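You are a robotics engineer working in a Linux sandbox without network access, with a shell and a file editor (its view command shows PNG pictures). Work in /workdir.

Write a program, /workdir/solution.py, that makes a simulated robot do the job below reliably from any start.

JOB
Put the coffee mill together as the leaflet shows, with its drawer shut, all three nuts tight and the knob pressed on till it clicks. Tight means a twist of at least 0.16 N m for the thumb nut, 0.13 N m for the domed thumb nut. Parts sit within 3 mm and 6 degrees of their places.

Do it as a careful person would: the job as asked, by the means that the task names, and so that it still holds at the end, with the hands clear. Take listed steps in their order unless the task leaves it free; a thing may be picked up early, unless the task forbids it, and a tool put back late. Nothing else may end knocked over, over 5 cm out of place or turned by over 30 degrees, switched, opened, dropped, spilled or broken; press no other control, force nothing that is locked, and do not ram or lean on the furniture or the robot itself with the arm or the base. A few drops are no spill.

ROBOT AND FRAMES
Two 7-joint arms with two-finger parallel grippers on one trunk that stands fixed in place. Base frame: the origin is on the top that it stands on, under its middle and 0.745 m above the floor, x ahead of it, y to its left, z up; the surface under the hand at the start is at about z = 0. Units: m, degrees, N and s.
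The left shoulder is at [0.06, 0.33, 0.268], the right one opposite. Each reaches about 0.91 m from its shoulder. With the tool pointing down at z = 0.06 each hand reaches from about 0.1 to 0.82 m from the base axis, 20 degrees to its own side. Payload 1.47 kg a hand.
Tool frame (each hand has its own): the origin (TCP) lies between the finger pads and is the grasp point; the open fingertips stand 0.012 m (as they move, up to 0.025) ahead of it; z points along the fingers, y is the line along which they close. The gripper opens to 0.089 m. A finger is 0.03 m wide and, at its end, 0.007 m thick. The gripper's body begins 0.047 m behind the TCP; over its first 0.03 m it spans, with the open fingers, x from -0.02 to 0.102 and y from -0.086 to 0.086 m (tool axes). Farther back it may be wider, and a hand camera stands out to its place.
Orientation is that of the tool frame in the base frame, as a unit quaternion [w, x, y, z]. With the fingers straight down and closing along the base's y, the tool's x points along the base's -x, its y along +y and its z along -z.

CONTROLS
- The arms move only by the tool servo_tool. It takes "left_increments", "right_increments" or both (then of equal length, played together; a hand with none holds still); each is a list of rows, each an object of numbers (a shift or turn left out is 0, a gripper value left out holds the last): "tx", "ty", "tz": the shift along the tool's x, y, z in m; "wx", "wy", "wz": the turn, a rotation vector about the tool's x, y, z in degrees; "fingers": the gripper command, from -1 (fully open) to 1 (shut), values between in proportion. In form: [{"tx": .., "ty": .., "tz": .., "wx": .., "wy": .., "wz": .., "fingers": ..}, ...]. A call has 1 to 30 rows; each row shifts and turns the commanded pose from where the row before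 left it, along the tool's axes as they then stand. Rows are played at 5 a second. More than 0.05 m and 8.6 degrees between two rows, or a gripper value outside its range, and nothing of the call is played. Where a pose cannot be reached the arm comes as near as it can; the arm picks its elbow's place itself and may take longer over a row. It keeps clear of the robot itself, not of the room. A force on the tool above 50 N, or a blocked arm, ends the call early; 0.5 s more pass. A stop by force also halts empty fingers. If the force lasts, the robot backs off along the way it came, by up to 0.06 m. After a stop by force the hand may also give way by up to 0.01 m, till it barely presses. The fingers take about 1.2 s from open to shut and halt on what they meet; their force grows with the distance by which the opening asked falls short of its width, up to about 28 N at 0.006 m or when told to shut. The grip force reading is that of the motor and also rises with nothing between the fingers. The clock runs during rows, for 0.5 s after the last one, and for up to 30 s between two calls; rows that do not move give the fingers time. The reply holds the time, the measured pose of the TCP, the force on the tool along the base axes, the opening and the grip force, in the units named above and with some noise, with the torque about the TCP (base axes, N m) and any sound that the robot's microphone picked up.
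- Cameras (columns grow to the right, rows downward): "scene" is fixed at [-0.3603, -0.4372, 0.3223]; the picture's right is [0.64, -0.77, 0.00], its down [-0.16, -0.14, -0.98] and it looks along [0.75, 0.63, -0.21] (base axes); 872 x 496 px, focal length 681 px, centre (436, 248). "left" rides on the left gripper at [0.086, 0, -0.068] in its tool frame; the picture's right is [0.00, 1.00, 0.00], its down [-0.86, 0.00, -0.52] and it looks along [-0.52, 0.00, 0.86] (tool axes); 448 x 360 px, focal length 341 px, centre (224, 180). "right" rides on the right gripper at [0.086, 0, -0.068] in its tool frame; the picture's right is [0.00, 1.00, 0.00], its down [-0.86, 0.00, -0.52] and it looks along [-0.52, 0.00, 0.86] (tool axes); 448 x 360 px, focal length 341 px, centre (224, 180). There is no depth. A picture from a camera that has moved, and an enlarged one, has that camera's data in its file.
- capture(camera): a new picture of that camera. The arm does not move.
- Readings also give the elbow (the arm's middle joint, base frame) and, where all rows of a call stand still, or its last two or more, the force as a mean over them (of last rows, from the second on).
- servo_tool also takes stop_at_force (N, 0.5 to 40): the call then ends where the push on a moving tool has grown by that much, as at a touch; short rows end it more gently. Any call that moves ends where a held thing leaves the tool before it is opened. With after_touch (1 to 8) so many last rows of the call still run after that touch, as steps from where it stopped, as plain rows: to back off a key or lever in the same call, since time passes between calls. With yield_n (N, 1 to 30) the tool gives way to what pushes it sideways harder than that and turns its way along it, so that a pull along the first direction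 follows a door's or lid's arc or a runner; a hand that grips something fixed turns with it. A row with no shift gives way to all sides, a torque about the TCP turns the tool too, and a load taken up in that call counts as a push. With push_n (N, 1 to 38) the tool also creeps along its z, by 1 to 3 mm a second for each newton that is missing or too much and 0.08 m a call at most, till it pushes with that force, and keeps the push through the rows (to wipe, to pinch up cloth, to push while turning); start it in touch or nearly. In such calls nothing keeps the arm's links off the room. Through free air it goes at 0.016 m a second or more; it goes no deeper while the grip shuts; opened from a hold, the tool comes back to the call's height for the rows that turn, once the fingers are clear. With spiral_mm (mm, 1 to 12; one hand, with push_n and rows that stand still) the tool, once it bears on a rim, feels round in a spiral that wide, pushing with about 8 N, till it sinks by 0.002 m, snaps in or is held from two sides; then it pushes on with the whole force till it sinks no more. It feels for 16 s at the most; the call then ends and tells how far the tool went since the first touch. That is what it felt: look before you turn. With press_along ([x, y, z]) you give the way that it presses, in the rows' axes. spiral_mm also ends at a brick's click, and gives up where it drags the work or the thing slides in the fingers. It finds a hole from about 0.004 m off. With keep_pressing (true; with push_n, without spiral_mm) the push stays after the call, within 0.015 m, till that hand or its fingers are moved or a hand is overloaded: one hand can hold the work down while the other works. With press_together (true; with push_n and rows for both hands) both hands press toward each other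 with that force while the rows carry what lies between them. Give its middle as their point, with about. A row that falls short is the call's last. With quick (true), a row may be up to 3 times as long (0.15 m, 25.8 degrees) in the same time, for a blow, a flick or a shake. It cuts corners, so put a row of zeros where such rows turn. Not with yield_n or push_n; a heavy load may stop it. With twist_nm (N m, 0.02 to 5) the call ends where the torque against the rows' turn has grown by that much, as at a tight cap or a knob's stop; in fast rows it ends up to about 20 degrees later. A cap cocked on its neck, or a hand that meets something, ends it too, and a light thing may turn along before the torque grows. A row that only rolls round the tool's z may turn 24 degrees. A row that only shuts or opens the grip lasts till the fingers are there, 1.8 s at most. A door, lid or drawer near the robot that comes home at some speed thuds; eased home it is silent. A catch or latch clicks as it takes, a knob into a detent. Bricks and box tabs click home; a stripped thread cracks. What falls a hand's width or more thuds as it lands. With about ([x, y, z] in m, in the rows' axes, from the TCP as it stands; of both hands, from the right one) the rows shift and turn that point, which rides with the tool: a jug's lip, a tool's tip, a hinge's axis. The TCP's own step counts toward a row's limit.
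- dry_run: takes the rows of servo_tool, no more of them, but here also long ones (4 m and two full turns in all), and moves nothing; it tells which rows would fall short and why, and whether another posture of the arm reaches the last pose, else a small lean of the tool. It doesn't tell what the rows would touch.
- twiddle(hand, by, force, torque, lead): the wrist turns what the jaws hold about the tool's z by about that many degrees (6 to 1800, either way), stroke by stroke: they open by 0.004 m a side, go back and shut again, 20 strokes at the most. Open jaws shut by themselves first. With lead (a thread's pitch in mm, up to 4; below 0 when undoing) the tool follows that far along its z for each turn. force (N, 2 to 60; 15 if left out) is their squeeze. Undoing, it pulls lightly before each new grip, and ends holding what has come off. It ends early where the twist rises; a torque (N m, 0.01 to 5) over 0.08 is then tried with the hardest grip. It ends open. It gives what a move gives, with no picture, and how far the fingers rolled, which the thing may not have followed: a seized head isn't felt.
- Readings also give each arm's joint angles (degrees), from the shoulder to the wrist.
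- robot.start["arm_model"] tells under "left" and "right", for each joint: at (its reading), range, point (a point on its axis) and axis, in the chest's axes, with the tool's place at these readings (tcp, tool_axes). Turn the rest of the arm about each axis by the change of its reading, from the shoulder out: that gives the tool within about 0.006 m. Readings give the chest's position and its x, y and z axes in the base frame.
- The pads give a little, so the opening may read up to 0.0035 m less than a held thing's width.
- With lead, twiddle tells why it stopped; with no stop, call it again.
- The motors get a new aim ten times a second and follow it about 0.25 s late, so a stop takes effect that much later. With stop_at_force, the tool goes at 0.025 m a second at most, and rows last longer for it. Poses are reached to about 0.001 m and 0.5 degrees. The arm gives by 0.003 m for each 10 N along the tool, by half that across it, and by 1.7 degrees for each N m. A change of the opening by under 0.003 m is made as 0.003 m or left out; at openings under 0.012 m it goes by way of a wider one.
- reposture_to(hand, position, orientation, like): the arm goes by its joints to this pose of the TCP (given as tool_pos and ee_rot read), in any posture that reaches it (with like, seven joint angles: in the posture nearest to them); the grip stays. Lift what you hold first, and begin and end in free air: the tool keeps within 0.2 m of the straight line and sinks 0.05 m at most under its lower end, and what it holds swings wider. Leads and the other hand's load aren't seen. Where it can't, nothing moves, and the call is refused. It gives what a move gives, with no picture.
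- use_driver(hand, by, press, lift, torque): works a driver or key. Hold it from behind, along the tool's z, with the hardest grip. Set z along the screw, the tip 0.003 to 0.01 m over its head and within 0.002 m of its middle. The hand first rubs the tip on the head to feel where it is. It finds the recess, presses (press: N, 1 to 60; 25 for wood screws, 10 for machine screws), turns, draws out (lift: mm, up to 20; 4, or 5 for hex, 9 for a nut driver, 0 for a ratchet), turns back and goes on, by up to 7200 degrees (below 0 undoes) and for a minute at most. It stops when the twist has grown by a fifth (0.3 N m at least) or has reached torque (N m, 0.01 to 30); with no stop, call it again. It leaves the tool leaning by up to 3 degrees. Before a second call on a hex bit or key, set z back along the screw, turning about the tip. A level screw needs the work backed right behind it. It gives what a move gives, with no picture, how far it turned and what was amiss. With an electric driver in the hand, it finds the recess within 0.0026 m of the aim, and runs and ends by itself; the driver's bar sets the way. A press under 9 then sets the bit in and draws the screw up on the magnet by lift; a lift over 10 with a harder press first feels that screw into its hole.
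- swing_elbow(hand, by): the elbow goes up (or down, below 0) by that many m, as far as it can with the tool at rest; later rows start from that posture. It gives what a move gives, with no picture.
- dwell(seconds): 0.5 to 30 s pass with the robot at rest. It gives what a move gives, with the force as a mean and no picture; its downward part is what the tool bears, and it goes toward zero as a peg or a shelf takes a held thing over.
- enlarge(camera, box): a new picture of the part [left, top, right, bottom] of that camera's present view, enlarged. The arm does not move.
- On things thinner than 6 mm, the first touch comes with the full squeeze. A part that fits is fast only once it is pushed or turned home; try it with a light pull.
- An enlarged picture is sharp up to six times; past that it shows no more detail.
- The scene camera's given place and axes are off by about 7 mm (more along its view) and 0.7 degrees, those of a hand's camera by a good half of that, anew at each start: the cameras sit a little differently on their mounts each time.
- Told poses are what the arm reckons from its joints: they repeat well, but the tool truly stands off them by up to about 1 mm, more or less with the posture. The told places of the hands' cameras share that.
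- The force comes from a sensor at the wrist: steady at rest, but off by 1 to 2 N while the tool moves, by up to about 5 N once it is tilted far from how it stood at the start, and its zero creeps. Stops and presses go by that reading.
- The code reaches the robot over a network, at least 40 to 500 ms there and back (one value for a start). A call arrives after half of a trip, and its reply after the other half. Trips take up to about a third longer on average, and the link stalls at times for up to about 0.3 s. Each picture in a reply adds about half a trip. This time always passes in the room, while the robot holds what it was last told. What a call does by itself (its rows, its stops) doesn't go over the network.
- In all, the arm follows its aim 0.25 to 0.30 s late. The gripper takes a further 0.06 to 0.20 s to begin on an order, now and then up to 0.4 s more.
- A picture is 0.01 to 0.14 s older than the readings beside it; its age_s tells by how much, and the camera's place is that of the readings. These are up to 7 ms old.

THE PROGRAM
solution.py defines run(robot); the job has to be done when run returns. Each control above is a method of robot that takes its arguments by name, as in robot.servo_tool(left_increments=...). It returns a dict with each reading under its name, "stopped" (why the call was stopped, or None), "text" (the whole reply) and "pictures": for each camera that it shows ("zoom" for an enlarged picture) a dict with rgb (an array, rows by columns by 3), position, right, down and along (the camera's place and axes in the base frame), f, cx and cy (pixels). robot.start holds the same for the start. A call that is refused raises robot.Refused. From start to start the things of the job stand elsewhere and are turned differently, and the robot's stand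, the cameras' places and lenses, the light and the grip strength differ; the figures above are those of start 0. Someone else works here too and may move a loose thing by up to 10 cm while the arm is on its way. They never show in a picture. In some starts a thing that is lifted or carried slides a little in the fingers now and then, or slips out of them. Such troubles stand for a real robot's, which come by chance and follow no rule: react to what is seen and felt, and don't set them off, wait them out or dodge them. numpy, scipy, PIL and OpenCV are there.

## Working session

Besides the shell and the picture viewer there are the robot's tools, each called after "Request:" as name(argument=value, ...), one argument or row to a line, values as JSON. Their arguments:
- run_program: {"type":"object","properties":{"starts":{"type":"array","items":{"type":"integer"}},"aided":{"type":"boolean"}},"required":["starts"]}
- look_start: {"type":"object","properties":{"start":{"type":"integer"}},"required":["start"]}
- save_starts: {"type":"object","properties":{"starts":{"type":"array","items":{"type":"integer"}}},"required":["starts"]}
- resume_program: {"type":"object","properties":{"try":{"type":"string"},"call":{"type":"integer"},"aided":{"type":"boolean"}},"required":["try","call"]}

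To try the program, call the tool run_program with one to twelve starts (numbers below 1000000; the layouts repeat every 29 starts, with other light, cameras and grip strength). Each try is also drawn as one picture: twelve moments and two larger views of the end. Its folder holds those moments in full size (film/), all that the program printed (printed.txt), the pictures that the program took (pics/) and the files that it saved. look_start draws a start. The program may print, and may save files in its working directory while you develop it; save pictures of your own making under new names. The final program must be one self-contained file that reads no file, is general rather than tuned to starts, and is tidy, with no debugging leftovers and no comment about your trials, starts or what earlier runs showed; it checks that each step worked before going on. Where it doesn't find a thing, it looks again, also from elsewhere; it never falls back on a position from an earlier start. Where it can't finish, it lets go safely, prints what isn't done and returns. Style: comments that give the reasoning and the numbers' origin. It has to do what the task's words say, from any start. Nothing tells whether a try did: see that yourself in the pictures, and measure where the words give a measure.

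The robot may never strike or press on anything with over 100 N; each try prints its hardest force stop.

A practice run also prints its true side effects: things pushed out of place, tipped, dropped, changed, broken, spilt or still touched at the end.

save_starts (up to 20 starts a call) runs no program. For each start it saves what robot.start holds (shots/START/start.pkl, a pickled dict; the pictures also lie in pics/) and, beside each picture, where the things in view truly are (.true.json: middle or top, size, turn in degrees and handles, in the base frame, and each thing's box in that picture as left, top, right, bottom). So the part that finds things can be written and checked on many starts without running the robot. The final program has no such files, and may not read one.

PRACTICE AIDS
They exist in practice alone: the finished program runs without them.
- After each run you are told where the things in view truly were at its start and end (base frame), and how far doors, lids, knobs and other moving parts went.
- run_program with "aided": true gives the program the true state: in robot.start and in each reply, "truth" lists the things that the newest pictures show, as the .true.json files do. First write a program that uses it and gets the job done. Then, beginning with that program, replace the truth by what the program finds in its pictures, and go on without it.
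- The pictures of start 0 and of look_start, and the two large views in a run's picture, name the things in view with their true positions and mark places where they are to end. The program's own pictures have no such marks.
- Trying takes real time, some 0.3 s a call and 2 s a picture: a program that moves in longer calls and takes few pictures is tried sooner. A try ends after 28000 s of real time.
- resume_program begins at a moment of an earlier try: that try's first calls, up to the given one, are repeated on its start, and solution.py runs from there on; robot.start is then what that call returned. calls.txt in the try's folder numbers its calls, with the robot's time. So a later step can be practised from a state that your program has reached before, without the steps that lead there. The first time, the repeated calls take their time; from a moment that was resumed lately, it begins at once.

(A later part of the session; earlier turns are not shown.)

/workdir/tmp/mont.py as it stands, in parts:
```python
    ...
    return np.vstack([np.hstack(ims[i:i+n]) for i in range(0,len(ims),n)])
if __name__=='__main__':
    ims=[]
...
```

View /workdir/tmp/m.png

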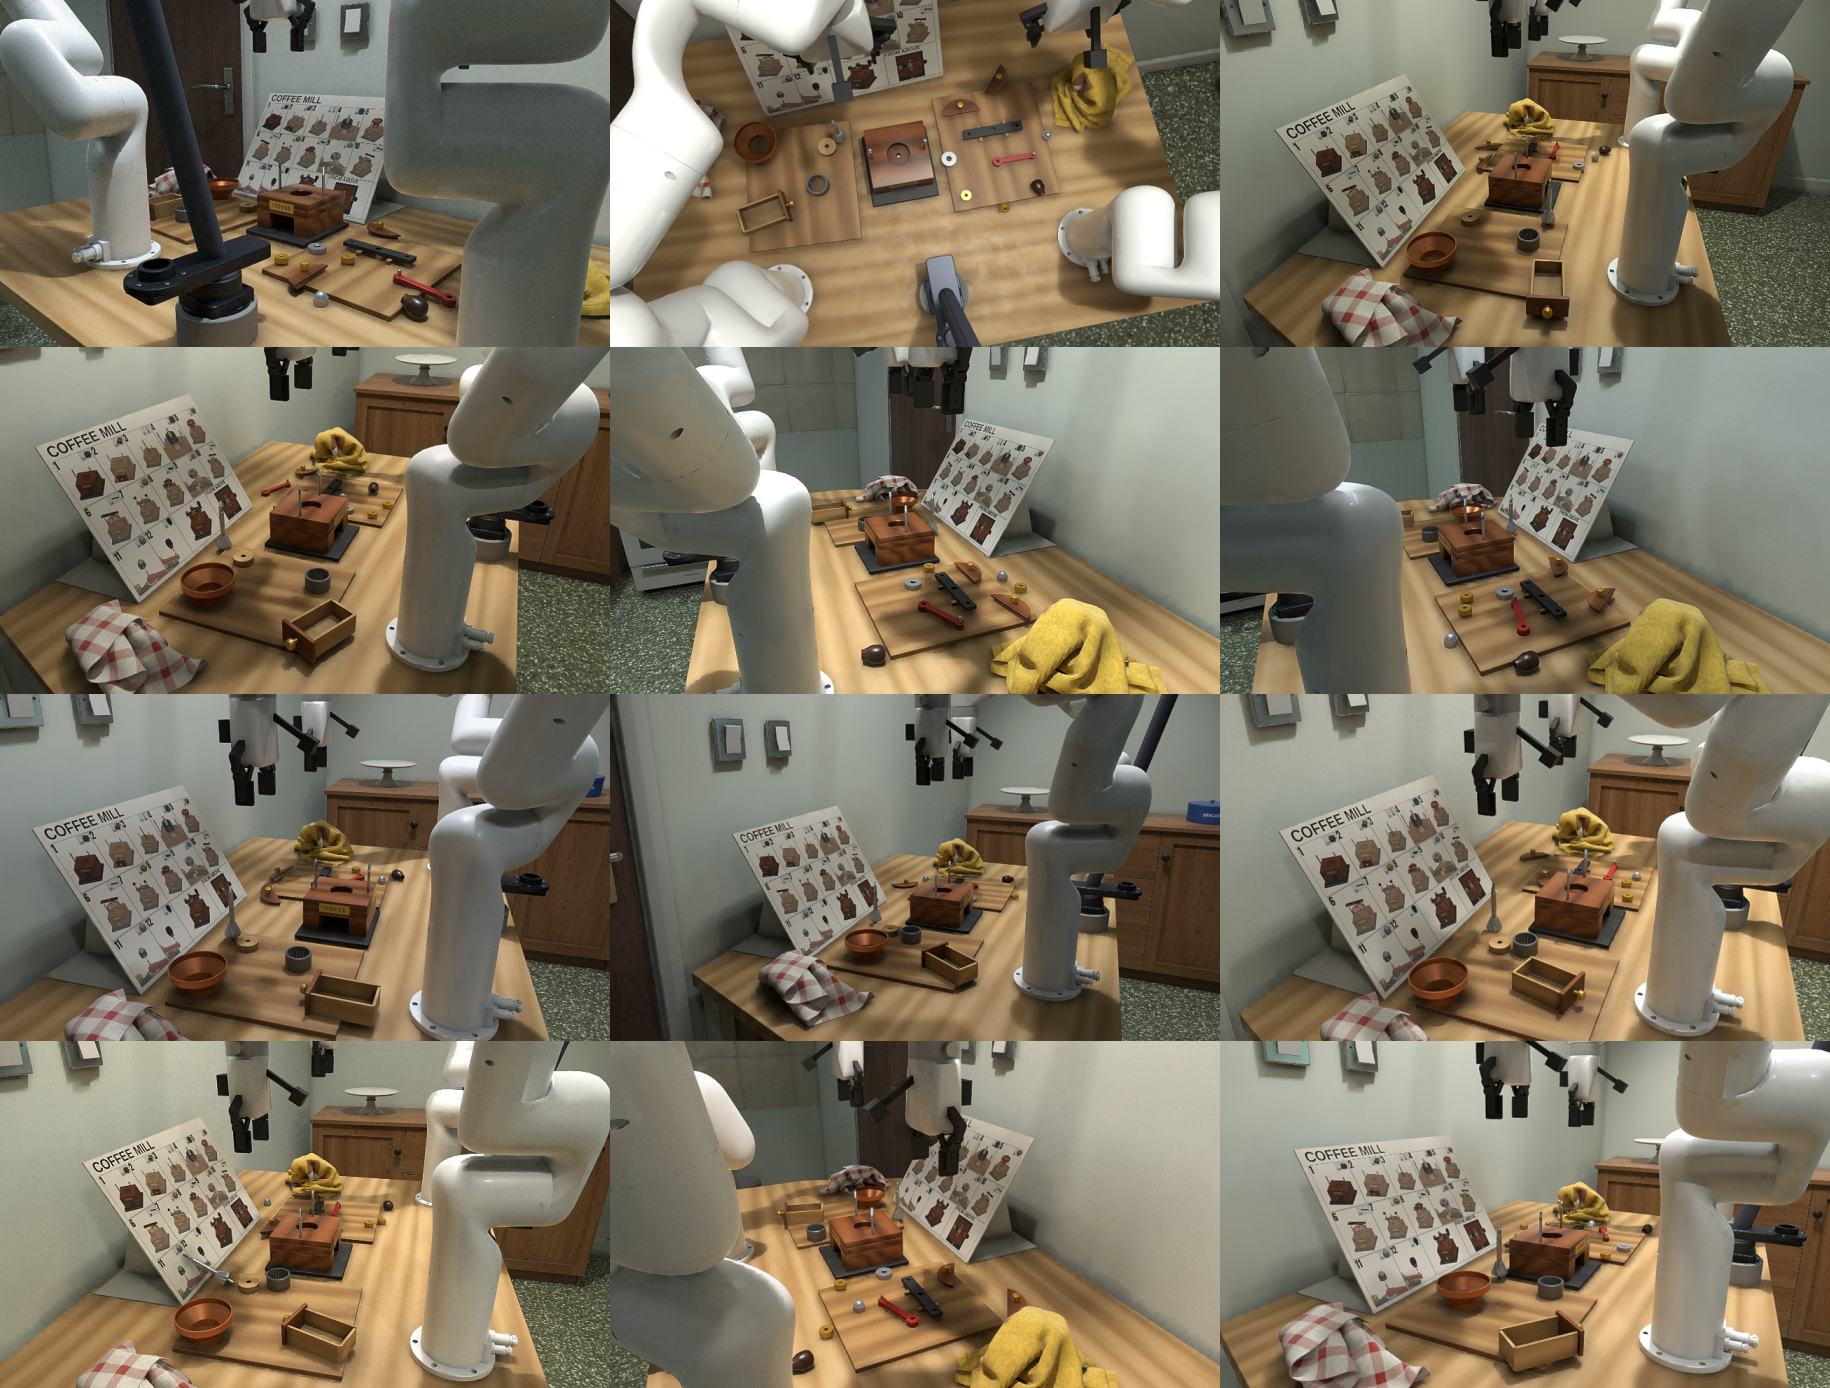

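```bash
cd /workdir; cat > tmp/tab.py <<'E'
import json,glob,collections
T=collections.defaultdict(list)
for s in range(29):
    seen={}
    for f in sorted(glob.glob(f'shots/{s}/pics/*.true.json')):
        for t in json.load(open(f))['things']:
            seen[(t['name'],tuple(t.get('centre',t.get('top',[0]))))]=t
    for (n,c),t in seen.items(): T[n].append((s,t))
for n,l in T.items():
    print('==',n,l[0][1].get('size'))
    if 'shirt' in n or 'towel' in n or 'cloth' in n:
        print([ (s,t['centre']) for s,t in l][:5]); continue
    print('; '.join(f"{s}:{t.get('centre')} y{t.get('yaw'):.0f} t{t.get('tilt')}" for s,t in l))
E
python3 tmp/tab.py
```

```text
== mill case [0.148, 0.164, 0.142]
0:[0.367, 0.184, 0.071] y-86 t0; 1:[0.29, 0.04, 0.071] y-90 t0; 2:[0.34, 0.09, 0.071] y-90 t0; 3:[0.34, 0.09, 0.071] y-90 t0; 4:[0.338, 0.044, 0.071] y-90 t0; 5:[0.332, 0.097, 0.071] y-91 t0; 6:[0.284, 0.09, 0.071] y180 t0; 7:[0.34, 0.09, 0.071] y-90 t0; 8:[0.271, 0.133, 0.071] y-92 t0; 9:[0.34, 0.09, 0.071] y-90 t0; 10:[0.34, 0.19, 0.071] y-90 t0; 11:[0.34, 0.14, 0.071] y-90 t0; 12:[0.285, 0.193, 0.071] y-87 t0; 13:[0.321, 0.094, 0.071] y-93 t0; 14:[0.327, 0.098, 0.071] y-91 t0; 15:[0.34, 0.09, 0.071] y-90 t0; 16:[0.325, -0.011, 0.071] y-88 t0; 17:[0.284, 0.087, 0.071] y-85 t0; 18:[0.282, 0.141, 0.071] y-85 t0; 19:[0.332, 0.085, 0.071] y-92 t0; 20:[0.331, 0.083, 0.071] y-89 t0; 21:[0.29, 0.09, 0.071] y-90 t0; 22:[0.34, 0.19, 0.071] y-90 t0; 23:[0.34, 0.09, 0.071] y-90 t0; 24:[0.34, 0.09, 0.071] y-90 t0; 25:[0.34, 0.09, 0.071] y-90 t0; 26:[0.318, 0.095, 0.071] y-90 t0; 27:[0.295, 0.094, 0.071] y92 t0; 28:[0.288, 0.095, 0.071] y-94 t0
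== grounds drawer [0.068, 0.117, 0.039]
0:[0.23, 0.475, 0.03] y-90 t0; 1:[0.235, 0.334, 0.03] y11 t0; 2:[0.218, 0.422, 0.03] y-170 t0; 3:[0.215, 0.396, 0.03] y154 t0; 4:[0.243, 0.337, 0.03] y92 t0; 5:[0.218, 0.429, 0.03] y-108 t0; 6:[0.225, 0.37, 0.03] y88 t0; 7:[0.248, 0.364, 0.03] y59 t0; 8:[0.247, 0.381, 0.03] y-104 t0; 9:[0.269, 0.364, 0.03] y72 t0; 10:[0.256, 0.442, 0.03] y-104 t0; 11:[0.231, 0.441, 0.03] y-38 t0; 12:[0.166, 0.489, 0.03] y122 t0; 13:[0.273, 0.376, 0.03] y-90 t0; 14:[0.241, 0.384, 0.03] y42 t0; 15:[0.232, 0.373, 0.03] y-150 t0; 16:[0.28, 0.246, 0.03] y-115 t0; 17:[0.251, 0.401, 0.03] y-49 t0; 18:[0.207, 0.442, 0.03] y86 t0; 19:[0.296, 0.39, 0.03] y0 t0; 20:[0.227, 0.405, 0.03] y94 t0; 21:[0.223, 0.353, 0.03] y-7 t0; 22:[0.269, 0.51, 0.03] y-175 t0; 23:[0.263, 0.383, 0.03] y-104 t0; 24:[0.292, 0.403, 0.03] y3 t0; 25:[0.253, 0.386, 0.03] y154 t0; 26:[0.257, 0.442, 0.027] y90 t14; 27:[0.221, 0.441, 0.028] y63 t10; 28:[0.235, 0.347, 0.03] y41 t0
== burr spindle [0.032, 0.032, 0.112]
0:[0.438, 0.304, 0.015] y90 t104; 1:[0.377, 0.16, 0.066] y42 t0; 2:[0.257, 0.212, 0.066] y13 t0; 3:[0.492, 0.205, 0.056] y-104 t0; 4:[0.47, 0.132, 0.056] y-67 t0; 5:[0.491, 0.23, 0.056] y153 t0; 6:[0.465, 0.224, 0.066] y179 t0; 7:[0.493, 0.181, 0.056] y179 t0; 8:[0.415, 0.233, 0.056] y2 t0; 9:[0.507, 0.244, 0.043] y102 t64; 10:[0.489, 0.34, 0.056] y11 t0; 11:[0.41, 0.249, 0.066] y-5 t0; 12:[0.43, 0.339, 0.066] y33 t0; 13:[0.491, 0.314, 0.015] y144 t104; 14:[0.425, 0.245, 0.069] y-90 t0; 15:[0.476, 0.185, 0.056] y126 t0; 16:[0.468, 0.148, 0.066] y-144 t0; 17:[0.48, 0.243, 0.066] y172 t0; 18:[0.429, 0.308, 0.066] y124 t0; 19:[0.535, 0.22, 0.041] y-55 t46; 20:[0.493, 0.215, 0.056] y167 t0; 21:[0.42, 0.182, 0.056] y-12 t0; 22:[0.446, 0.308, 0.066] y74 t0; 23:[0.491, 0.212, 0.056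] y18 t0; 24:[0.474, 0.192, 0.066] y-121 t0; 25:[0.47, 0.214, 0.066] y121 t0; 26:[0.482, 0.173, 0.015] y-146 t104; 27:[0.534, 0.233, 0.041] y124 t46; 28:[0.473, 0.249, 0.066] y-177 t0
== burr ring [0.046, 0.046, 0.028]
0:[0.242, 0.396, 0.024] y-96 t0; 1:[0.275, 0.222, 0.024] y46 t0; 2:[0.282, 0.294, 0.024] y71 t0; 3:[0.263, 0.268, 0.024] y77 t0; 4:[0.313, 0.21, 0.024] y-5 t0; 5:[0.287, 0.273, 0.024] y170 t0; 6:[0.316, 0.278, 0.024] y-22 t0; 7:[0.366, 0.261, 0.024] y-124 t0; 8:[0.329, 0.284, 0.024] y-102 t0; 9:[0.373, 0.223, 0.024] y-137 t0; 10:[0.267, 0.315, 0.024] y121 t0; 11:[0.294, 0.27, 0.024] y-14 t0; 12:[0.281, 0.409, 0.024] y-73 t0; 13:[0.336, 0.293, 0.024] y-164 t0; 14:[0.344, 0.226, 0.024] y-138 t0; 15:[0.262, 0.2, 0.024] y178 t0; 16:[0.29, 0.145, 0.024] y-90 t0; 17:[0.373, 0.255, 0.024] y-139 t0; 18:[0.269, 0.267, 0.024] y-74 t0; 19:[0.326, 0.281, 0.024] y105 t0; 20:[0.358, 0.231, 0.024] y60 t0; 21:[0.31, 0.226, 0.024] y33 t0; 22:[0.342, 0.336, 0.024] y74 t0; 23:[0.356, 0.214, 0.024] y75 t0; 24:[0.305, 0.265, 0.024] y-4 t0; 25:[0.331, 0.228, 0.024] y102 t0; 26:[0.312, 0.219, 0.024] y-169 t0; 27:[0.304, 0.276, 0.024] y67 t0
== copper hopper [0.092, 0.092, 0.042]
0:[0.414, 0.484, 0.031] y-173 t0; 1:[0.389, 0.339, 0.031] y-79 t0; 2:[0.442, 0.392, 0.031] y-77 t0; 3:[0.425, 0.365, 0.031] y-90 t0; 4:[0.452, 0.31, 0.031] y-63 t0; 5:[0.414, 0.357, 0.031] y-123 t0; 6:[0.448, 0.385, 0.031] y-73 t0; 7:[0.425, 0.365, 0.031] y-90 t0; 8:[0.407, 0.451, 0.031] y180 t0; 9:[0.445, 0.39, 0.031] y-72 t0; 10:[0.452, 0.461, 0.031] y-62 t0; 11:[0.412, 0.368, 0.031] y-97 t0; 12:[0.372, 0.443, 0.031] y-94 t0; 13:[0.451, 0.394, 0.031] y21 t0; 14:[0.446, 0.403, 0.031] y-4 t0; 15:[0.429, 0.336, 0.031] y71 t0; 16:[0.457, 0.282, 0.031] y-115 t0; 17:[0.457, 0.4, 0.031] y-85 t0; 18:[0.4, 0.426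, 0.031] y130 t0; 19:[0.45, 0.345, 0.031] y74 t0; 20:[0.425, 0.365, 0.031] y-90 t0; 21:[0.413, 0.345, 0.031] y105 t0; 22:[0.425, 0.465, 0.031] y-90 t0; 23:[0.441, 0.34, 0.031] y118 t0; 24:[0.452, 0.373, 0.031] y-25 t0; 25:[0.448, 0.315, 0.031] y-153 t0; 26:[0.474, 0.37, 0.031] y-1 t0; 27:[0.452, 0.39, 0.031] y-38 t0; 28:[0.425, 0.365, 0.031] y-90 t0
== bridge bar [0.134, 0.022, 0.008]
0:[0.33, -0.03, 0.022] y-90 t0; 1:[0.33, -0.18, 0.022] y-90 t0; 2:[0.38, -0.13, 0.022] y-90 t0; 3:[0.38, -0.13, 0.022] y-90 t0; 4:[0.38, -0.18, 0.022] y-90 t0; 5:[0.38, -0.13, 0.022] y-90 t0; 6:[0.38, -0.13, 0.022] y-90 t0; 7:[0.38, -0.13, 0.022] y-90 t0; 8:[0.33, -0.08, 0.022] y-90 t0; 9:[0.38, -0.13, 0.022] y-90 t0; 10:[0.38, -0.03, 0.022] y-90 t0; 11:[0.38, -0.08, 0.022] y-90 t0; 12:[0.33, -0.03, 0.022] y-90 t0; 13:[0.38, -0.13, 0.022] y-90 t0; 14:[0.38, -0.13, 0.022] y-90 t0; 15:[0.38, -0.13, 0.022] y-90 t0; 16:[0.38, -0.23, 0.022] y-90 t0; 17:[0.38, -0.13, 0.022] y-90 t0; 18:[0.33, -0.08, 0.022] y-90 t0; 19:[0.38, -0.13, 0.022] y-90 t0; 20:[0.38, -0.13, 0.022] y-90 t0; 21:[0.33, -0.13, 0.022] y-90 t0; 22:[0.38, -0.03, 0.022] y-90 t0; 23:[0.38, -0.13, 0.022] y-90 t0; 24:[0.38, -0.13, 0.022] y-90 t0; 25:[0.38, -0.13, 0.022] y-90 t0; 26:[0.38, -0.13, 0.022] y-90 t0; 27:[0.38, -0.13, 0.022] y-90 t0; 28:[0.38, -0.13, 0.022] y-90 t0
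== half lid [0.091, 0.035, 0.027]
0:[0.431, 0.031, 0.024] y70 t0; 0:[0.181, 0.013, 0.024] y5 t0; 1:[0.401, -0.118, 0.024] y-90 t0; 1:[0.446, -0.222, 0.021] y141 t12; 2:[0.5, -0.041, 0.018] y-93 t28; 2:[0.521, -0.169, 0.018] y-164 t12; 3:[0.45, -0.068, 0.024] y-90 t0; 3:[0.498, -0.235, 0.02] y-27 t15; 4:[0.451, -0.118, 0.024] y-90 t0; 4:[0.463, -0.258, 0.024] y-79 t0; 5:[0.482, -0.026, 0.024] y-112 t0; 5:[0.475, -0.173, 0.024] y34 t0; 6:[0.478, 0.006, 0.02] y-51 t16; 6:[0.507, -0.144, 0.017] y-109 t18; 7:[0.451, -0.068, 0.024] y-90 t0; 7:[0.533, -0.121, 0.014] y39 t0; 8:[0.401, -0.018, 0.024] y-90 t0; 8:[0.488, -0.169, 0.014] y-136 t0; 9:[0.464, -0.024, 0.024] y87 t0; 9:[0.429, -0.254, 0.024] y-179 t0; 10:[0.461, 0.023, 0.024] y60 t0; 10:[0.539, -0.109, 0.014] y-125 t0; 11:[0.476, 0.035, 0.024] y89 t0; 11:[0.452, -0.095, 0.024] y65 t0; 12:[0.4, 0.032, 0.024] y-90 t0; 12:[0.476, -0.013, 0.014] y100 t0; 13:[0.457, -0.036, 0.024] y13 t0; 13:[0.507, -0.137, 0.014] y103 t0; 14:[0.45, -0.068, 0.024] y-90 t0; 14:[0.45, -0.192, 0.024] y-90 t0; 15:[0.481, -0.087, 0.024] y-172 t0; 15:[0.44, -0.205, 0.024] y-64 t0; 16:[0.493, -0.165, 0.022] y9 t12; 16:[0.498, -0.289, 0.02] y97 t32; 17:[0.498, -0.012, 0.018] y-87 t31; 17:[0.524, -0.207, 0.015] y-131 t3; 18:[0.401, -0.018, 0.024] y-90 t0; 18:[0.452, -0.169, 0.02] y-13 t12; 19:[0.45, -0.068, 0.024] y-90 t0; 19:[0.524, -0.101, 0.014] y122 t0; 20:[0.474, -0.003, 0.022] y88 t14; 20:[0.496, -0.22, 0.021] y40 t12; 21:[0.411, -0.007, 0.023] y-101 t14; 21:[0.429, -0.206, 0.024] y-110 t0; 22:[0.45, 0.032, 0.024] y-90 t0; 22:[0.452, -0.138, 0.024] y12 t0; 23:[0.466, -0.029, 0.024] y-79 t0; 23:[0.356, -0.238, 0.024] y-174 t0; 24:[0.437, -0.03, 0.024] y-2 t0; 24:[0.451, -0.192, 0.024] y-90 t0; 25:[0.497, -0.063, 0.02] y84 t32; 25:[0.538, -0.197,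 0.014] y-73 t0; 26:[0.458, -0.072, 0.024] y-159 t0; 26:[0.514, -0.216, 0.014] y86 t0; 27:[0.475, -0.089, 0.024] y-173 t0; 27:[0.466, -0.171, 0.024] y-143 t0; 28:[0.467, -0.002, 0.021] y47 t23; 28:[0.505, -0.219, 0.02] y14 t10
== notched wheel [0.034, 0.034, 0.012]
0:[0.28, 0.065, 0.016] y70 t0; 1:[0.283, -0.07, 0.016] y73 t0; 2:[0.225, -0.084, 0.016] y146 t0; 3:[0.308, -0.045, 0.016] y-90 t0; 4:[0.319, -0.121, 0.016] y-126 t0; 5:[0.332, -0.075, 0.016] y88 t0; 7:[0.308, -0.045, 0.016] y-90 t0; 9:[0.308, -0.045, 0.016] y-90 t0; 10:[0.35, 0.081, 0.016] y-165 t0; 11:[0.235, -0.037, 0.016] y82 t0; 13:[0.308, -0.025, 0.016] y109 t0; 14:[0.355, -0.026, 0.016] y-100 t0; 15:[0.399, -0.017, 0.016] y-173 t0; 16:[0.392, -0.124, 0.016] y-170 t0; 17:[0.327, -0.075, 0.016] y57 t0; 18:[0.258, -0.029, 0.016] y-21 t0; 19:[0.308, -0.045, 0.016] y-90 t0; 21:[0.321, -0.025, 0.016] y25 t0; 22:[0.385, 0.072, 0.016] y86 t0; 23:[0.209, -0.083, 0.013] y1 t31; 24:[0.324, -0.053, 0.016] y-26 t0; 25:[0.31, -0.072, 0.016] y-134 t0; 26:[0.329, -0.049, 0.016] y-77 t0; 27:[0.322, -0.02, 0.016] y-173 t0; 28:[0.332, -0.069, 0.016] y-50 t0
== mill crank [0.099, 0.022, 0.023]
0:[0.26, -0.15, 0.018] y91 t7; 1:[0.258, -0.213, 0.022] y-90 t0; 2:[0.308, -0.163, 0.022] y-90 t0; 3:[0.525, -0.116, 0.012] y-112 t0; 4:[0.326, -0.238, 0.022] y-65 t0; 5:[0.321, -0.158, 0.022] y73 t0; 6:[0.303, -0.133, 0.022] y64 t0; 7:[0.335, -0.127, 0.022] y78 t0; 8:[0.258, -0.113, 0.022] y-90 t0; 9:[0.329, -0.153, 0.022] y-89 t0; 10:[0.324, -0.051, 0.022] y109 t0; 11:[0.308, -0.126, 0.022] y112 t0; 12:[0.211, -0.053, 0.022] y-59 t0; 13:[0.308, -0.163, 0.022] y-90 t0; 14:[0.279, -0.111, 0.022] y-113 t0; 15:[0.291, -0.126, 0.022] y87 t0; 16:[0.308, -0.263, 0.022] y-90 t0; 17:[0.485, -0.116, 0.018] y178 t6; 18:[0.48, -0.074, 0.012] y-95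 t0; 19:[0.429, -0.194, 0.022] y81 t0; 20:[0.307, -0.236, 0.019] y82 t5; 21:[0.243, -0.107, 0.022] y-15 t0; 22:[0.308, -0.103, 0.022] y97 t0; 23:[0.536, -0.146, 0.012] y-45 t0; 24:[0.238, -0.144, 0.022] y128 t0; 25:[0.307, -0.212, 0.022] y88 t0; 26:[0.308, -0.163, 0.022] y-90 t0; 27:[0.31, -0.107, 0.022] y-78 t0; 28:[0.308, -0.163, 0.022] y-90 t0
== thumb nut [0.024, 0.024, 0.014]
0:[0.2, 0.077, 0.017] y135 t0; 0:[0.273, -0.006, 0.017] y-167 t0; 1:[0.195, -0.09, 0.017] y-90 t0; 1:[0.157, -0.168, 0.011] y57 t53; 2:[0.357, -0.035, 0.017] y12 t0; 2:[0.365, -0.281, 0.008] y168 t172; 3:[0.245, -0.04, 0.017] y-90 t0; 3:[0.225, -0.102, 0.017] y-124 t0; 4:[0.374, -0.073, 0.017] y-48 t0; 4:[0.517, -0.199, 0.007] y-100 t0; 5:[0.263, -0.059, 0.017] y77 t0; 5:[0.245, -0.1, 0.017] y-90 t0; 6:[0.307, -0.219, 0.017] y-52 t0; 7:[0.399, -0.015, 0.017] y-62 t0; 7:[0.201, -0.135, 0.007] y-46 t0; 8:[0.195, 0.01, 0.017] y-90 t0; 8:[0.211, -0.062, 0.017] y42 t0; 9:[0.233, -0.09, 0.017] y-47 t0; 9:[0.205, -0.136, 0.009] y166 t28; 10:[0.257, 0.075, 0.017] y-37 t0; 10:[0.198, -0.042, 0.007] y141 t0; 11:[0.259, 0.037, 0.017] y143 t0; 11:[0.536, -0.12, 0.007] y-178 t0; 12:[0.371, -0.047, 0.017] y-80 t0; 13:[0.245, -0.04, 0.017] y-90 t0; 13:[0.207, -0.136, 0.011] y-118 t56; 14:[0.296, -0.035, 0.017] y-169 t0; 14:[0.509, -0.119, 0.007] y-122 t0; 15:[0.453, -0.035, 0.017] y25 t0; 15:[0.343, -0.098, 0.017] y81 t0; 16:[0.239, -0.172, 0.017] y-15 t0; 16:[0.349, -0.345, 0.017] y-110 t0; 17:[0.245, -0.04, 0.017] y-90 t0; 17:[0.314, -0.153, 0.017] y-88 t0; 18:[0.156, -0.021, 0.009] y-102 t27; 18:[0.3, -0.195, 0.017] y-139 t0; 19:[0.245, -0.04, 0.017] y-90 t0; 19:[0.222, -0.09, 0.017] y-16 t0; 20:[0.245, -0.04, 0.017] y-90 t0; 20:[0.202, -0.12, 0.007] y124 t0; 21:[0.257, -0.042, 0.017] y-46 t0; 21:[0.153, -0.153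, 0.009] y-43 t19; 22:[0.32, 0.07, 0.017] y112 t0; 22:[0.518, -0.076, 0.007] y73 t0; 23:[0.245, -0.04, 0.017] y-90 t0; 23:[0.454, -0.181, 0.017] y-142 t0; 24:[0.234, -0.064, 0.017] y1 t0; 24:[0.514, -0.237, 0.007] y76 t0; 25:[0.398, -0.002, 0.012] y-165 t67; 25:[0.229, -0.096, 0.017] y-99 t0; 26:[0.245, -0.04, 0.017] y-90 t0; 26:[0.307, -0.26, 0.009] y-72 t24; 27:[0.497, -0.251, 0.007] y15 t0; 28:[0.25, -0.013, 0.017] y99 t0; 28:[0.384, -0.259, 0.011] y120 t52
== crank knob [0.027, 0.027, 0.036]
0:[0.203, -0.165, 0.015] y-54 t104; 1:[0.183, -0.249, 0.024] y178 t90; 2:[0.16, -0.22, 0.014] y-142 t90; 3:[0.279, -0.176, 0.024] y95 t90; 4:[0.191, -0.291, 0.013] y-107 t90; 5:[0.279, -0.265, 0.014] y178 t90; 6:[0.194, -0.22, 0.014] y135 t90; 7:[0.248, -0.275, 0.014] y-143 t90; 9:[0.196, -0.237, 0.014] y-67 t90; 10:[0.145, -0.102, 0.014] y-168 t90; 11:[0.219, -0.232, 0.014] y79 t90; 12:[0.12, -0.099, 0.014] y-74 t90; 13:[0.209, -0.298, 0.014] y88 t90; 14:[0.155, -0.226, 0.014] y-14 t90; 15:[0.153, -0.198, 0.014] y-164 t90; 16:[0.226, -0.399, 0.014] y146 t90; 17:[0.31, -0.264, 0.016] y-39 t105; 18:[0.098, -0.191, 0.014] y-171 t90; 19:[0.23, -0.313, 0.014] y-173 t90; 20:[0.258, -0.27, 0.014] y-97 t90; 21:[0.143, -0.205, 0.014] y-88 t90; 22:[0.165, -0.133, 0.014] y-111 t90; 24:[0.169, -0.184, 0.014] y101 t90; 25:[0.191, -0.168, 0.014] y-111 t90; 26:[0.223, -0.173, 0.024] y-31 t90; 27:[0.265, -0.191, 0.024] y102 t90; 28:[0.22, -0.17, 0.024] y-55 t90
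== domed thumb nut [0.022, 0.022, 0.02]
0:[0.146, -0.049, 0.01] y-166 t0; 1:[0.297, -0.299, 0.02] y-25 t0; 2:[0.184, -0.161, 0.01] y44 t156; 3:[0.337, -0.102, 0.02] y-34 t0; 4:[0.508, -0.147, 0.01] y43 t0; 5:[0.201, -0.158, 0.01] y-164 t0; 6:[0.229, -0.156, 0.02] y-11 t0; 7:[0.498, -0.201, 0.01] y137 t0; 8:[0.195, -0.11, 0.02] y-90 t0; 9:[0.535, -0.196, 0.01] y-65 t0; 10:[0.267, -0.009, 0.02] y-112 t0; 11:[0.37, -0.213, 0.014] y3 t34; 12:[0.149, -0.056, 0.01] y110 t0; 13:[0.268, -0.149, 0.02] y23 t0; 14:[0.193, -0.099, 0.011] y91 t90; 15:[0.191, -0.134, 0.011] y143 t90; 16:[0.199, -0.203, 0.01] y98 t0; 17:[0.243, -0.125, 0.02] y-45 t0; 18:[0.146, -0.071, 0.01] y-71 t0; 19:[0.308, -0.17, 0.02] y-134 t0; 20:[0.508, -0.094, 0.01] y66 t0; 21:[0.448, -0.104, 0.01] y-152 t0; 22:[0.204, -0.064, 0.01] y-117 t0; 23:[0.523, -0.257, 0.01] y-47 t0; 24:[0.51, -0.101, 0.011] y-123 t90; 25:[0.318, -0.13, 0.02] y158 t0; 26:[0.382, -0.238, 0.02] y146 t0; 27:[0.377, -0.245, 0.02] y112 t0; 28:[0.265, -0.153, 0.02] y-90 t0
== crank board [0.24, 0.27, 0.018]
0:[0.3, -0.03, 0.009] y-90 t0; 1:[0.3, -0.18, 0.009] y-90 t0; 2:[0.35, -0.13, 0.009] y-90 t0; 3:[0.35, -0.13, 0.009] y-90 t0; 4:[0.35, -0.18, 0.009] y-90 t0; 5:[0.35, -0.13, 0.009] y-90 t0; 6:[0.35, -0.13, 0.009] y-90 t0; 7:[0.35, -0.13, 0.009] y-90 t0; 8:[0.3, -0.08, 0.009] y-90 t0; 10:[0.35, -0.03, 0.009] y-90 t0; 11:[0.35, -0.08, 0.009] y-90 t0; 12:[0.3, -0.03, 0.009] y-90 t0; 14:[0.35, -0.13, 0.009] y-90 t0; 16:[0.35, -0.23, 0.009] y-90 t0; 18:[0.3, -0.08, 0.009] y-90 t0; 20:[0.35, -0.13, 0.009] y-90 t0; 21:[0.3, -0.13, 0.009] y-90 t0; 23:[0.35, -0.13, 0.009] y-90 t0; 25:[0.35, -0.13, 0.009] y-90 t0; 26:[0.35, -0.13, 0.009] y-90 t0; 27:[0.35, -0.13, 0.009] y-90 t0; 28:[0.35, -0.13, 0.009] y-90 t0
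== yellow t-shirt None
[(0, [0.393, -0.279, 0.032]), (1, [0.393, -0.428, 0.032]), (6, [0.443, -0.378, 0.032]), (8, [0.393, -0.328, 0.032]), (20, [0.443, -0.378, 0.032])]
== mill leaflet [0.42, 0.193, 0.265]
2:[0.63, 0.21, 0.133] y-90 t0; 4:[0.63, 0.16, 0.133] y-90 t0; 6:[0.63, 0.21, 0.133] y-90 t0; 7:[0.633, 0.223, 0.133] y-90 t0; 8:[0.584, 0.276, 0.133] y-90 t0; 9:[0.619, 0.109, 0.133] y-91 t0; 11:[0.622, 0.247, 0.133] y-91 t0; 12:[0.578, 0.306, 0.133] y-91 t0; 13:[0.624, 0.206, 0.133] y-90 t0; 14:[0.614, 0.216, 0.133] y-89 t0; 15:[0.617, 0.219, 0.133] y-90 t0; 16:[0.63, 0.11, 0.133] y-90 t0; 17:[0.63, 0.21, 0.133] y-90 t0; 18:[0.578, 0.259, 0.133] y-90 t0; 19:[0.631, 0.236, 0.133] y-91 t0; 20:[0.628, 0.181, 0.133] y-89 t0; 21:[0.58, 0.21, 0.133] y-90 t0; 22:[0.622, 0.294, 0.133] y-88 t0; 23:[0.63, 0.21, 0.133] y-90 t0; 24:[0.63, 0.21, 0.133] y-90 t0; 26:[0.63, 0.21, 0.133] y-90 t0; 28:[0.63, 0.23, 0.133] y-89 t0
== hopper board [0.24, 0.27, 0.026]
3:[0.35, 0.31, 0.013] y-90 t0; 5:[0.35, 0.31, 0.013] y-90 t0; 6:[0.35, 0.31, 0.013] y-90 t0; 8:[0.3, 0.36, 0.013] y-90 t0; 9:[0.35, 0.31, 0.013] y-90 t0; 10:[0.35, 0.41, 0.013] y-90 t0; 12:[0.3, 0.41, 0.013] y-90 t0; 13:[0.342, 0.311, 0.013] y-90 t0; 15:[0.35, 0.31, 0.013] y-90 t0; 17:[0.35, 0.31, 0.013] y-90 t0; 19:[0.35, 0.31, 0.013] y-90 t0; 22:[0.35, 0.41, 0.013] y-90 t0; 23:[0.35, 0.31, 0.013] y-90 t0; 24:[0.35, 0.31, 0.013] y-90 t0; 27:[0.35, 0.31, 0.013] y-90 t0; 28:[0.35, 0.31, 0.013] y-90 t0
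== red-checked towel None
[(12, [0.42, 0.636, 0.026])]
```

```bash
cd /workdir; cat > solution.py <<'E'
import numpy as np, os, sys, time
from scipy.spatial.transform import Rotation as Rot
def q2R(q): return Rot.from_quat([q[1],q[2],q[3],q[0]]).as_matrix()
def run(robot):
    print(os.getcwd(), os.listdir('.'), os.path.exists('/workdir/shots'), sys.version)
    st=[robot.start]
    def pose(h): return np.array(st[0][h+'_tool_pos']), q2R(st[0][h+'_ee_rot'])
    def go(h,p,R):
        p0,R0=pose(h); rv=Rot.from_matrix(R0.T@R).as_rotvec()
        n=int(max(np.linalg.norm(p-p0)/.04,np.degrees(np.linalg.norm(rv))/8,1))+1
        rows=[];Rc=R0
        for i in range(n):
            t=Rc.T@((p-p0)/n); w=np.degrees(rv/n)
            rows.append(dict(tx=t[0],ty=t[1],tz=t[2],wx=w[0],wy=w[1],wz=w[2])); Rc=Rc@Rot.from_rotvec(rv/n).as_matrix()
        t0=time.time()
        st[0]=robot.servo_tool(**{h+'_increments':rows})
        print(time.time()-t0, list(st[0].keys()), list(st[0].get('pictures',{}).keys())); print(st[0]['text'])
    D=np.diag([-1.,1,-1])
    go('left',np.array([.42,.21,.33]),Rot.from_euler('y',-10,degrees=True).as_matrix()@D)
    t0=time.time(); r=robot.capture(camera='left'); print(time.time()-t0, r.keys(), r['text'])
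    for box in [(0,0,224,180),(224,0,448,180),(0,180,224,360),(224,180,448,360),(112,90,336,270)]:
        t0=time.time();r=robot.enlarge(camera='left',box=list(box)); z=r['pictures']['zoom']; print(time.time()-t0, r['text'],{k:v for k,v in z.items() if k!='rgb'},z['rgb'].shape)
    r=robot.enlarge(camera='scene',box=[0,110,370,440])
E
```

```text
(no output)
```

Request:
run_program(
  starts=[11],
  aided=true,
)

```text
start 11: the program ran to its end; ended at 6 s after 8 calls; force stops 0; side effects: none; picture: runs/003_start11/film.png
truly, at the start (base frame, m): mill case middle [0.34, 0.14, 0.071], turned -90.0 degrees; grounds drawer middle [0.231, 0.441, 0.03], turned -38.0 degrees; burr spindle middle [0.41, 0.249, 0.066], turned -5.0 degrees; burr ring middle [0.294, 0.27, 0.024], turned -14.0 degrees; copper hopper middle [0.412, 0.368, 0.031], turned -97.0 degrees; bridge bar middle [0.38, -0.08, 0.022], turned -90.0 degrees; half lid middle [0.476, 0.035, 0.024], turned 89.0 degrees; half lid middle [0.452, -0.095, 0.024], turned 65.0 degrees; notched wheel middle [0.235, -0.037, 0.016], turned 82.0 degrees; mill crank middle [0.308, -0.126, 0.022], turned 112.0 degrees; thumb nut middle [0.259, 0.037, 0.017], turned 143.0 degrees; thumb nut middle [0.536, -0.12, 0.007], turned -178.0 degrees; crank knob middle [0.219, -0.232, 0.014], turned 79.0 degrees; domed thumb nut middle [0.37, -0.213, 0.014], turned 3.0 degrees; crank board middle [0.35, -0.08, 0.009], turned -90.0 degrees; mill leaflet middle [0.622, 0.247, 0.133], turned -91.0 degrees
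truly, at the end (base frame, m): mill case middle [0.34, 0.14, 0.071], turned -90.0 degrees; grounds drawer middle [0.231, 0.441, 0.03], turned -38.0 degrees; burr spindle middle [0.41, 0.249, 0.066], turned -5.0 degrees; burr ring middle [0.294, 0.27, 0.024], turned -14.0 degrees; copper hopper middle [0.412, 0.368, 0.031], turned -97.0 degrees; bridge bar middle [0.38, -0.08, 0.022], turned -90.0 degrees; half lid middle [0.476, 0.035, 0.024], turned 89.0 degrees; half lid middle [0.452, -0.095, 0.024], turned 65.0 degrees; notched wheel middle [0.235, -0.037, 0.016], turned 82.0 degrees; mill crank middle [0.308, -0.126, 0.022], turned 112.0 degrees; thumb nut middle [0.259, 0.037, 0.017], turned 143.0 degrees; thumb nut middle [0.536, -0.12, 0.007], turned -178.0 degrees; crank knob middle [0.219, -0.232, 0.014], turned 79.0 degrees; domed thumb nut middle [0.37, -0.213, 0.014], turned 3.0 degrees; crank board middle [0.35, -0.08, 0.009], turned -90.0 degrees; mill leaflet middle [0.622, 0.247, 0.133], turned -91.0 degrees
'chest position', 'chest axes', 'truth', 'pictures'] []
t: 1.2
left_tool_pos: [0.4198, 0.2099, 0.33]
left_ee_rot: [0.085, 0.0, 0.996, 0.0]
left_wrist_force: [-0.3, 0.1, -0.8]
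left_wrist_torque: [-0.02, -0.06, 0.0]
left_gripper_width: 0.0889
left_gripper_force: 0.1
left_joint angles: [81.3, -41.6, -43.0, 126.1, -34.3, 80.7, -131.4]
left_elbow: [0.0699, 0.4991, 0.5131]
right_tool_pos: [0.3761, -0.1097, 0.3014]
right_ee_rot: [-0.001, 0.001, 1.0, 0.0]
right_wrist_force: [-0.1, 0.0, 0.0]
right_wrist_torque: [0.0, -0.01, 0.0]
right_gripper_width: 0.0889
right_gripper_force: 0.0
right_joint angles: [57.8, -19.4, -19.6, 123.1, -6.6, 75.4, -139.0]
right_elbow: [0.0478, -0.3822, 0.5609]
left joints allow a turn about the tool's z of: [70.0, -340.0]
chest position: [-0.0001, -0.0001, 0.2679]
chest axes: [[1.0, 0.0, 0.0], [0.0, 1.0, 0.0], [0.0, 0.0, 1.0]]
0.4440426826477051 dict_keys(['stopped', 'text', 'taken', 'truth', 'pictures']) taken
0.5198898315429688 2.00 times; it has an f, cx and cy of its own {'position': array([0.3233, 0.2094, 0.383 ]), 'right': array([ 0.0015,  1.    , -0.0016]), 'down': array([ 0.7555, -0.    ,  0.6552]), 'along': array([ 0.6552, -0.0022, -0.7555]), 'f': 682.5, 'cx': 448.0, 'cy': 360.0, 'age_s': 0.024} (360, 448, 3)
0.4686760902404785 2.00 times; it has an f, cx and cy of its own {'position': array([0.3233, 0.2095, 0.383 ]), 'right': array([ 0.0015,  1.    , -0.0016]), 'down': array([ 0.7555, -0.    ,  0.6552]), 'along': array([ 0.6552, -0.0022, -0.7555]), 'f': 682.5, 'cx': 0.0, 'cy': 360.0, 'age_s': 0.043} (360, 448, 3)
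0.4556849002838135 2.00 times; it has an f, cx and cy of its own {'position': array([0.3233, 0.2095, 0.3829]), 'right': array([ 0.0015,  1.    , -0.0016]), 'down': array([ 0.7555, -0.    ,  0.6552]), 'along': array([ 0.6552, -0.0022, -0.7555]), 'f': 682.5, 'cx': 448.0, 'cy': 0.0, 'age_s': 0.028} (360, 448, 3)
0.4792017936706543 2.00 times; it has an f, cx and cy of its own {'position': array([0.3233, 0.2094, 0.3829]), 'right': array([ 0.0015,  1.    , -0.0016]), 'down': array([ 0.7555, -0.    ,  0.6552]), 'along': array([ 0.6552, -0.0022, -0.7555]), 'f': 682.5, 'cx': 0.0, 'cy': 0.0, 'age_s': 0.033} (360, 448, 3)
0.47269606590270996 2.00 times; it has an f, cx and cy of its own {'position': array([0.3233, 0.2095, 0.3829]), 'right': array([ 0.0015,  1.    , -0.0016]), 'down': array([ 0.7555, -0.    ,  0.6552]), 'along': array([ 0.6552, -0.0021, -0.7555]), 'f': 682.5, 'cx': 224.0, 'cy': 180.0, 'age_s': 0.029} (360, 448, 3)
```

```bash
cd /workdir; ls -R runs/003_start11; head -c 1200 runs/003_start11/printed.txt; cat runs/003_start11/calls.txt; cat > tmp/m2.py <<'E'
import sys,cv2,numpy as np
def tile(ims,n):
    h=max(i.shape[0] for i in ims);w=max(i.shape[1] for i in ims)
    ims=[cv2.copyMakeBorder(i,0,h-i.shape[0],0,w-i.shape[1],cv2.BORDER_CONSTANT) for i in ims]
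    while len(ims)%n: ims.append(np.zeros_like(ims[0]))
    return np.vstack([np.hstack(ims[i:i+n]) for i in range(0,len(ims),n)])
if __name__=='__main__':
    n=int(sys.argv[1]); s=float(sys.argv[2])
    ims=[cv2.resize(cv2.imread(f),None,fx=s,fy=s,interpolation=cv2.INTER_CUBIC if s>1 else cv2.INTER_AREA) for f in sys.argv[3:]]
    for i,f in zip(ims,sys.argv[3:]): cv2.putText(i,f.split('/')[-1][:-4],(3,12),0,.4,(0,255,255),1)
    cv2.imwrite('/workdir/tmp/m.png',tile(ims,n))
E
python3 tmp/m2.py 3 1 runs/003_start11/pics/*.png
```

```text
runs/003_start11:
calls.txt
film
film.png
pics
printed.txt
solution.py

runs/003_start11/film:
00_0s.png
01_0s.png
02_0s.png
03_5s.png
04_5s.png
05_5s.png
06_5s.png
07_5s.png
08_5s.png
09_6s.png
10_6s.png
11_6s.png

runs/003_start11/pics:
000_left.json
000_left.png
000_right.json
000_right.png
000_scene.json
000_scene.png
002_left.json
002_left.png
003_zoom.json
003_zoom.png
004_zoom.json
004_zoom.png
005_zoom.json
005_zoom.png
006_zoom.json
006_zoom.png
007_zoom.json
007_zoom.png
008_zoom.json
008_zoom.png
/workdir/runs/003_start11 ['.link', 'solution.py', 'printed.txt', 'pics'] True 3.13.15 (main, Aug  5 2026, 12:25:43) [GCC 15.3.0]
0.6619696617126465 ['stopped', 'text', 't', 'left_tool_pos', 'left_ee_rot', 'left_wrist_force', 'left_wrist_torque', 'left_gripper_width', 'left_gripper_force', 'left_joint angles', 'left_elbow', 'right_tool_pos', 'right_ee_rot', 'right_wrist_force', 'right_wrist_torque', 'right_gripper_width', 'right_gripper_force', 'right_joint angles', 'right_elbow', "left joints allow a turn about the tool's z of", 'chest position', 'chest axes', 'truth', 'pictures'] []
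t: 1.2
left_tool_pos: [0.4198, 0.2099, 0.33]
left_ee_rot: [0.085, 0.0, 0.996, 0.0]
left_wrist_force: [-0.3, 0.1, -0.8]
left_wrist_torque: [-0.02, -0.06, 0.0]
left_gripper_width: 0.0889
left_gripper_force: 0.1
left_joint angles: [81.3, -41.6, -43.0, 126.1, -34.3, 80.7, -131.4]
left_elbow: [0.0699, 0.4991, 0.5131]
right_tool_pos: [0.3761, -0.1097, 0.3014]
right_ee_rot: [-0.001, 0.001, 1.0, 0.0]
right_wrist_force: [-0.1, 0.0, 0.0]
right_wrist_torque: [0.0, -0.01, 0.0]
right_gripper_width: 0.0889
right_gripper_force: 0.0
right_joint angles: [57.8, -19.4, -19.6, 123.1, -6.6, 75.4, -139.0]
right_elbow: [0.01 1.2 s servo_tool
2 1.6 s capture
3 2.3 s enlarge
4 2.9 s enlarge
5 3.6 s enlarge
6 4.2 s enlarge
7 4.8 s enlarge
8 5.5 s enlarge
```

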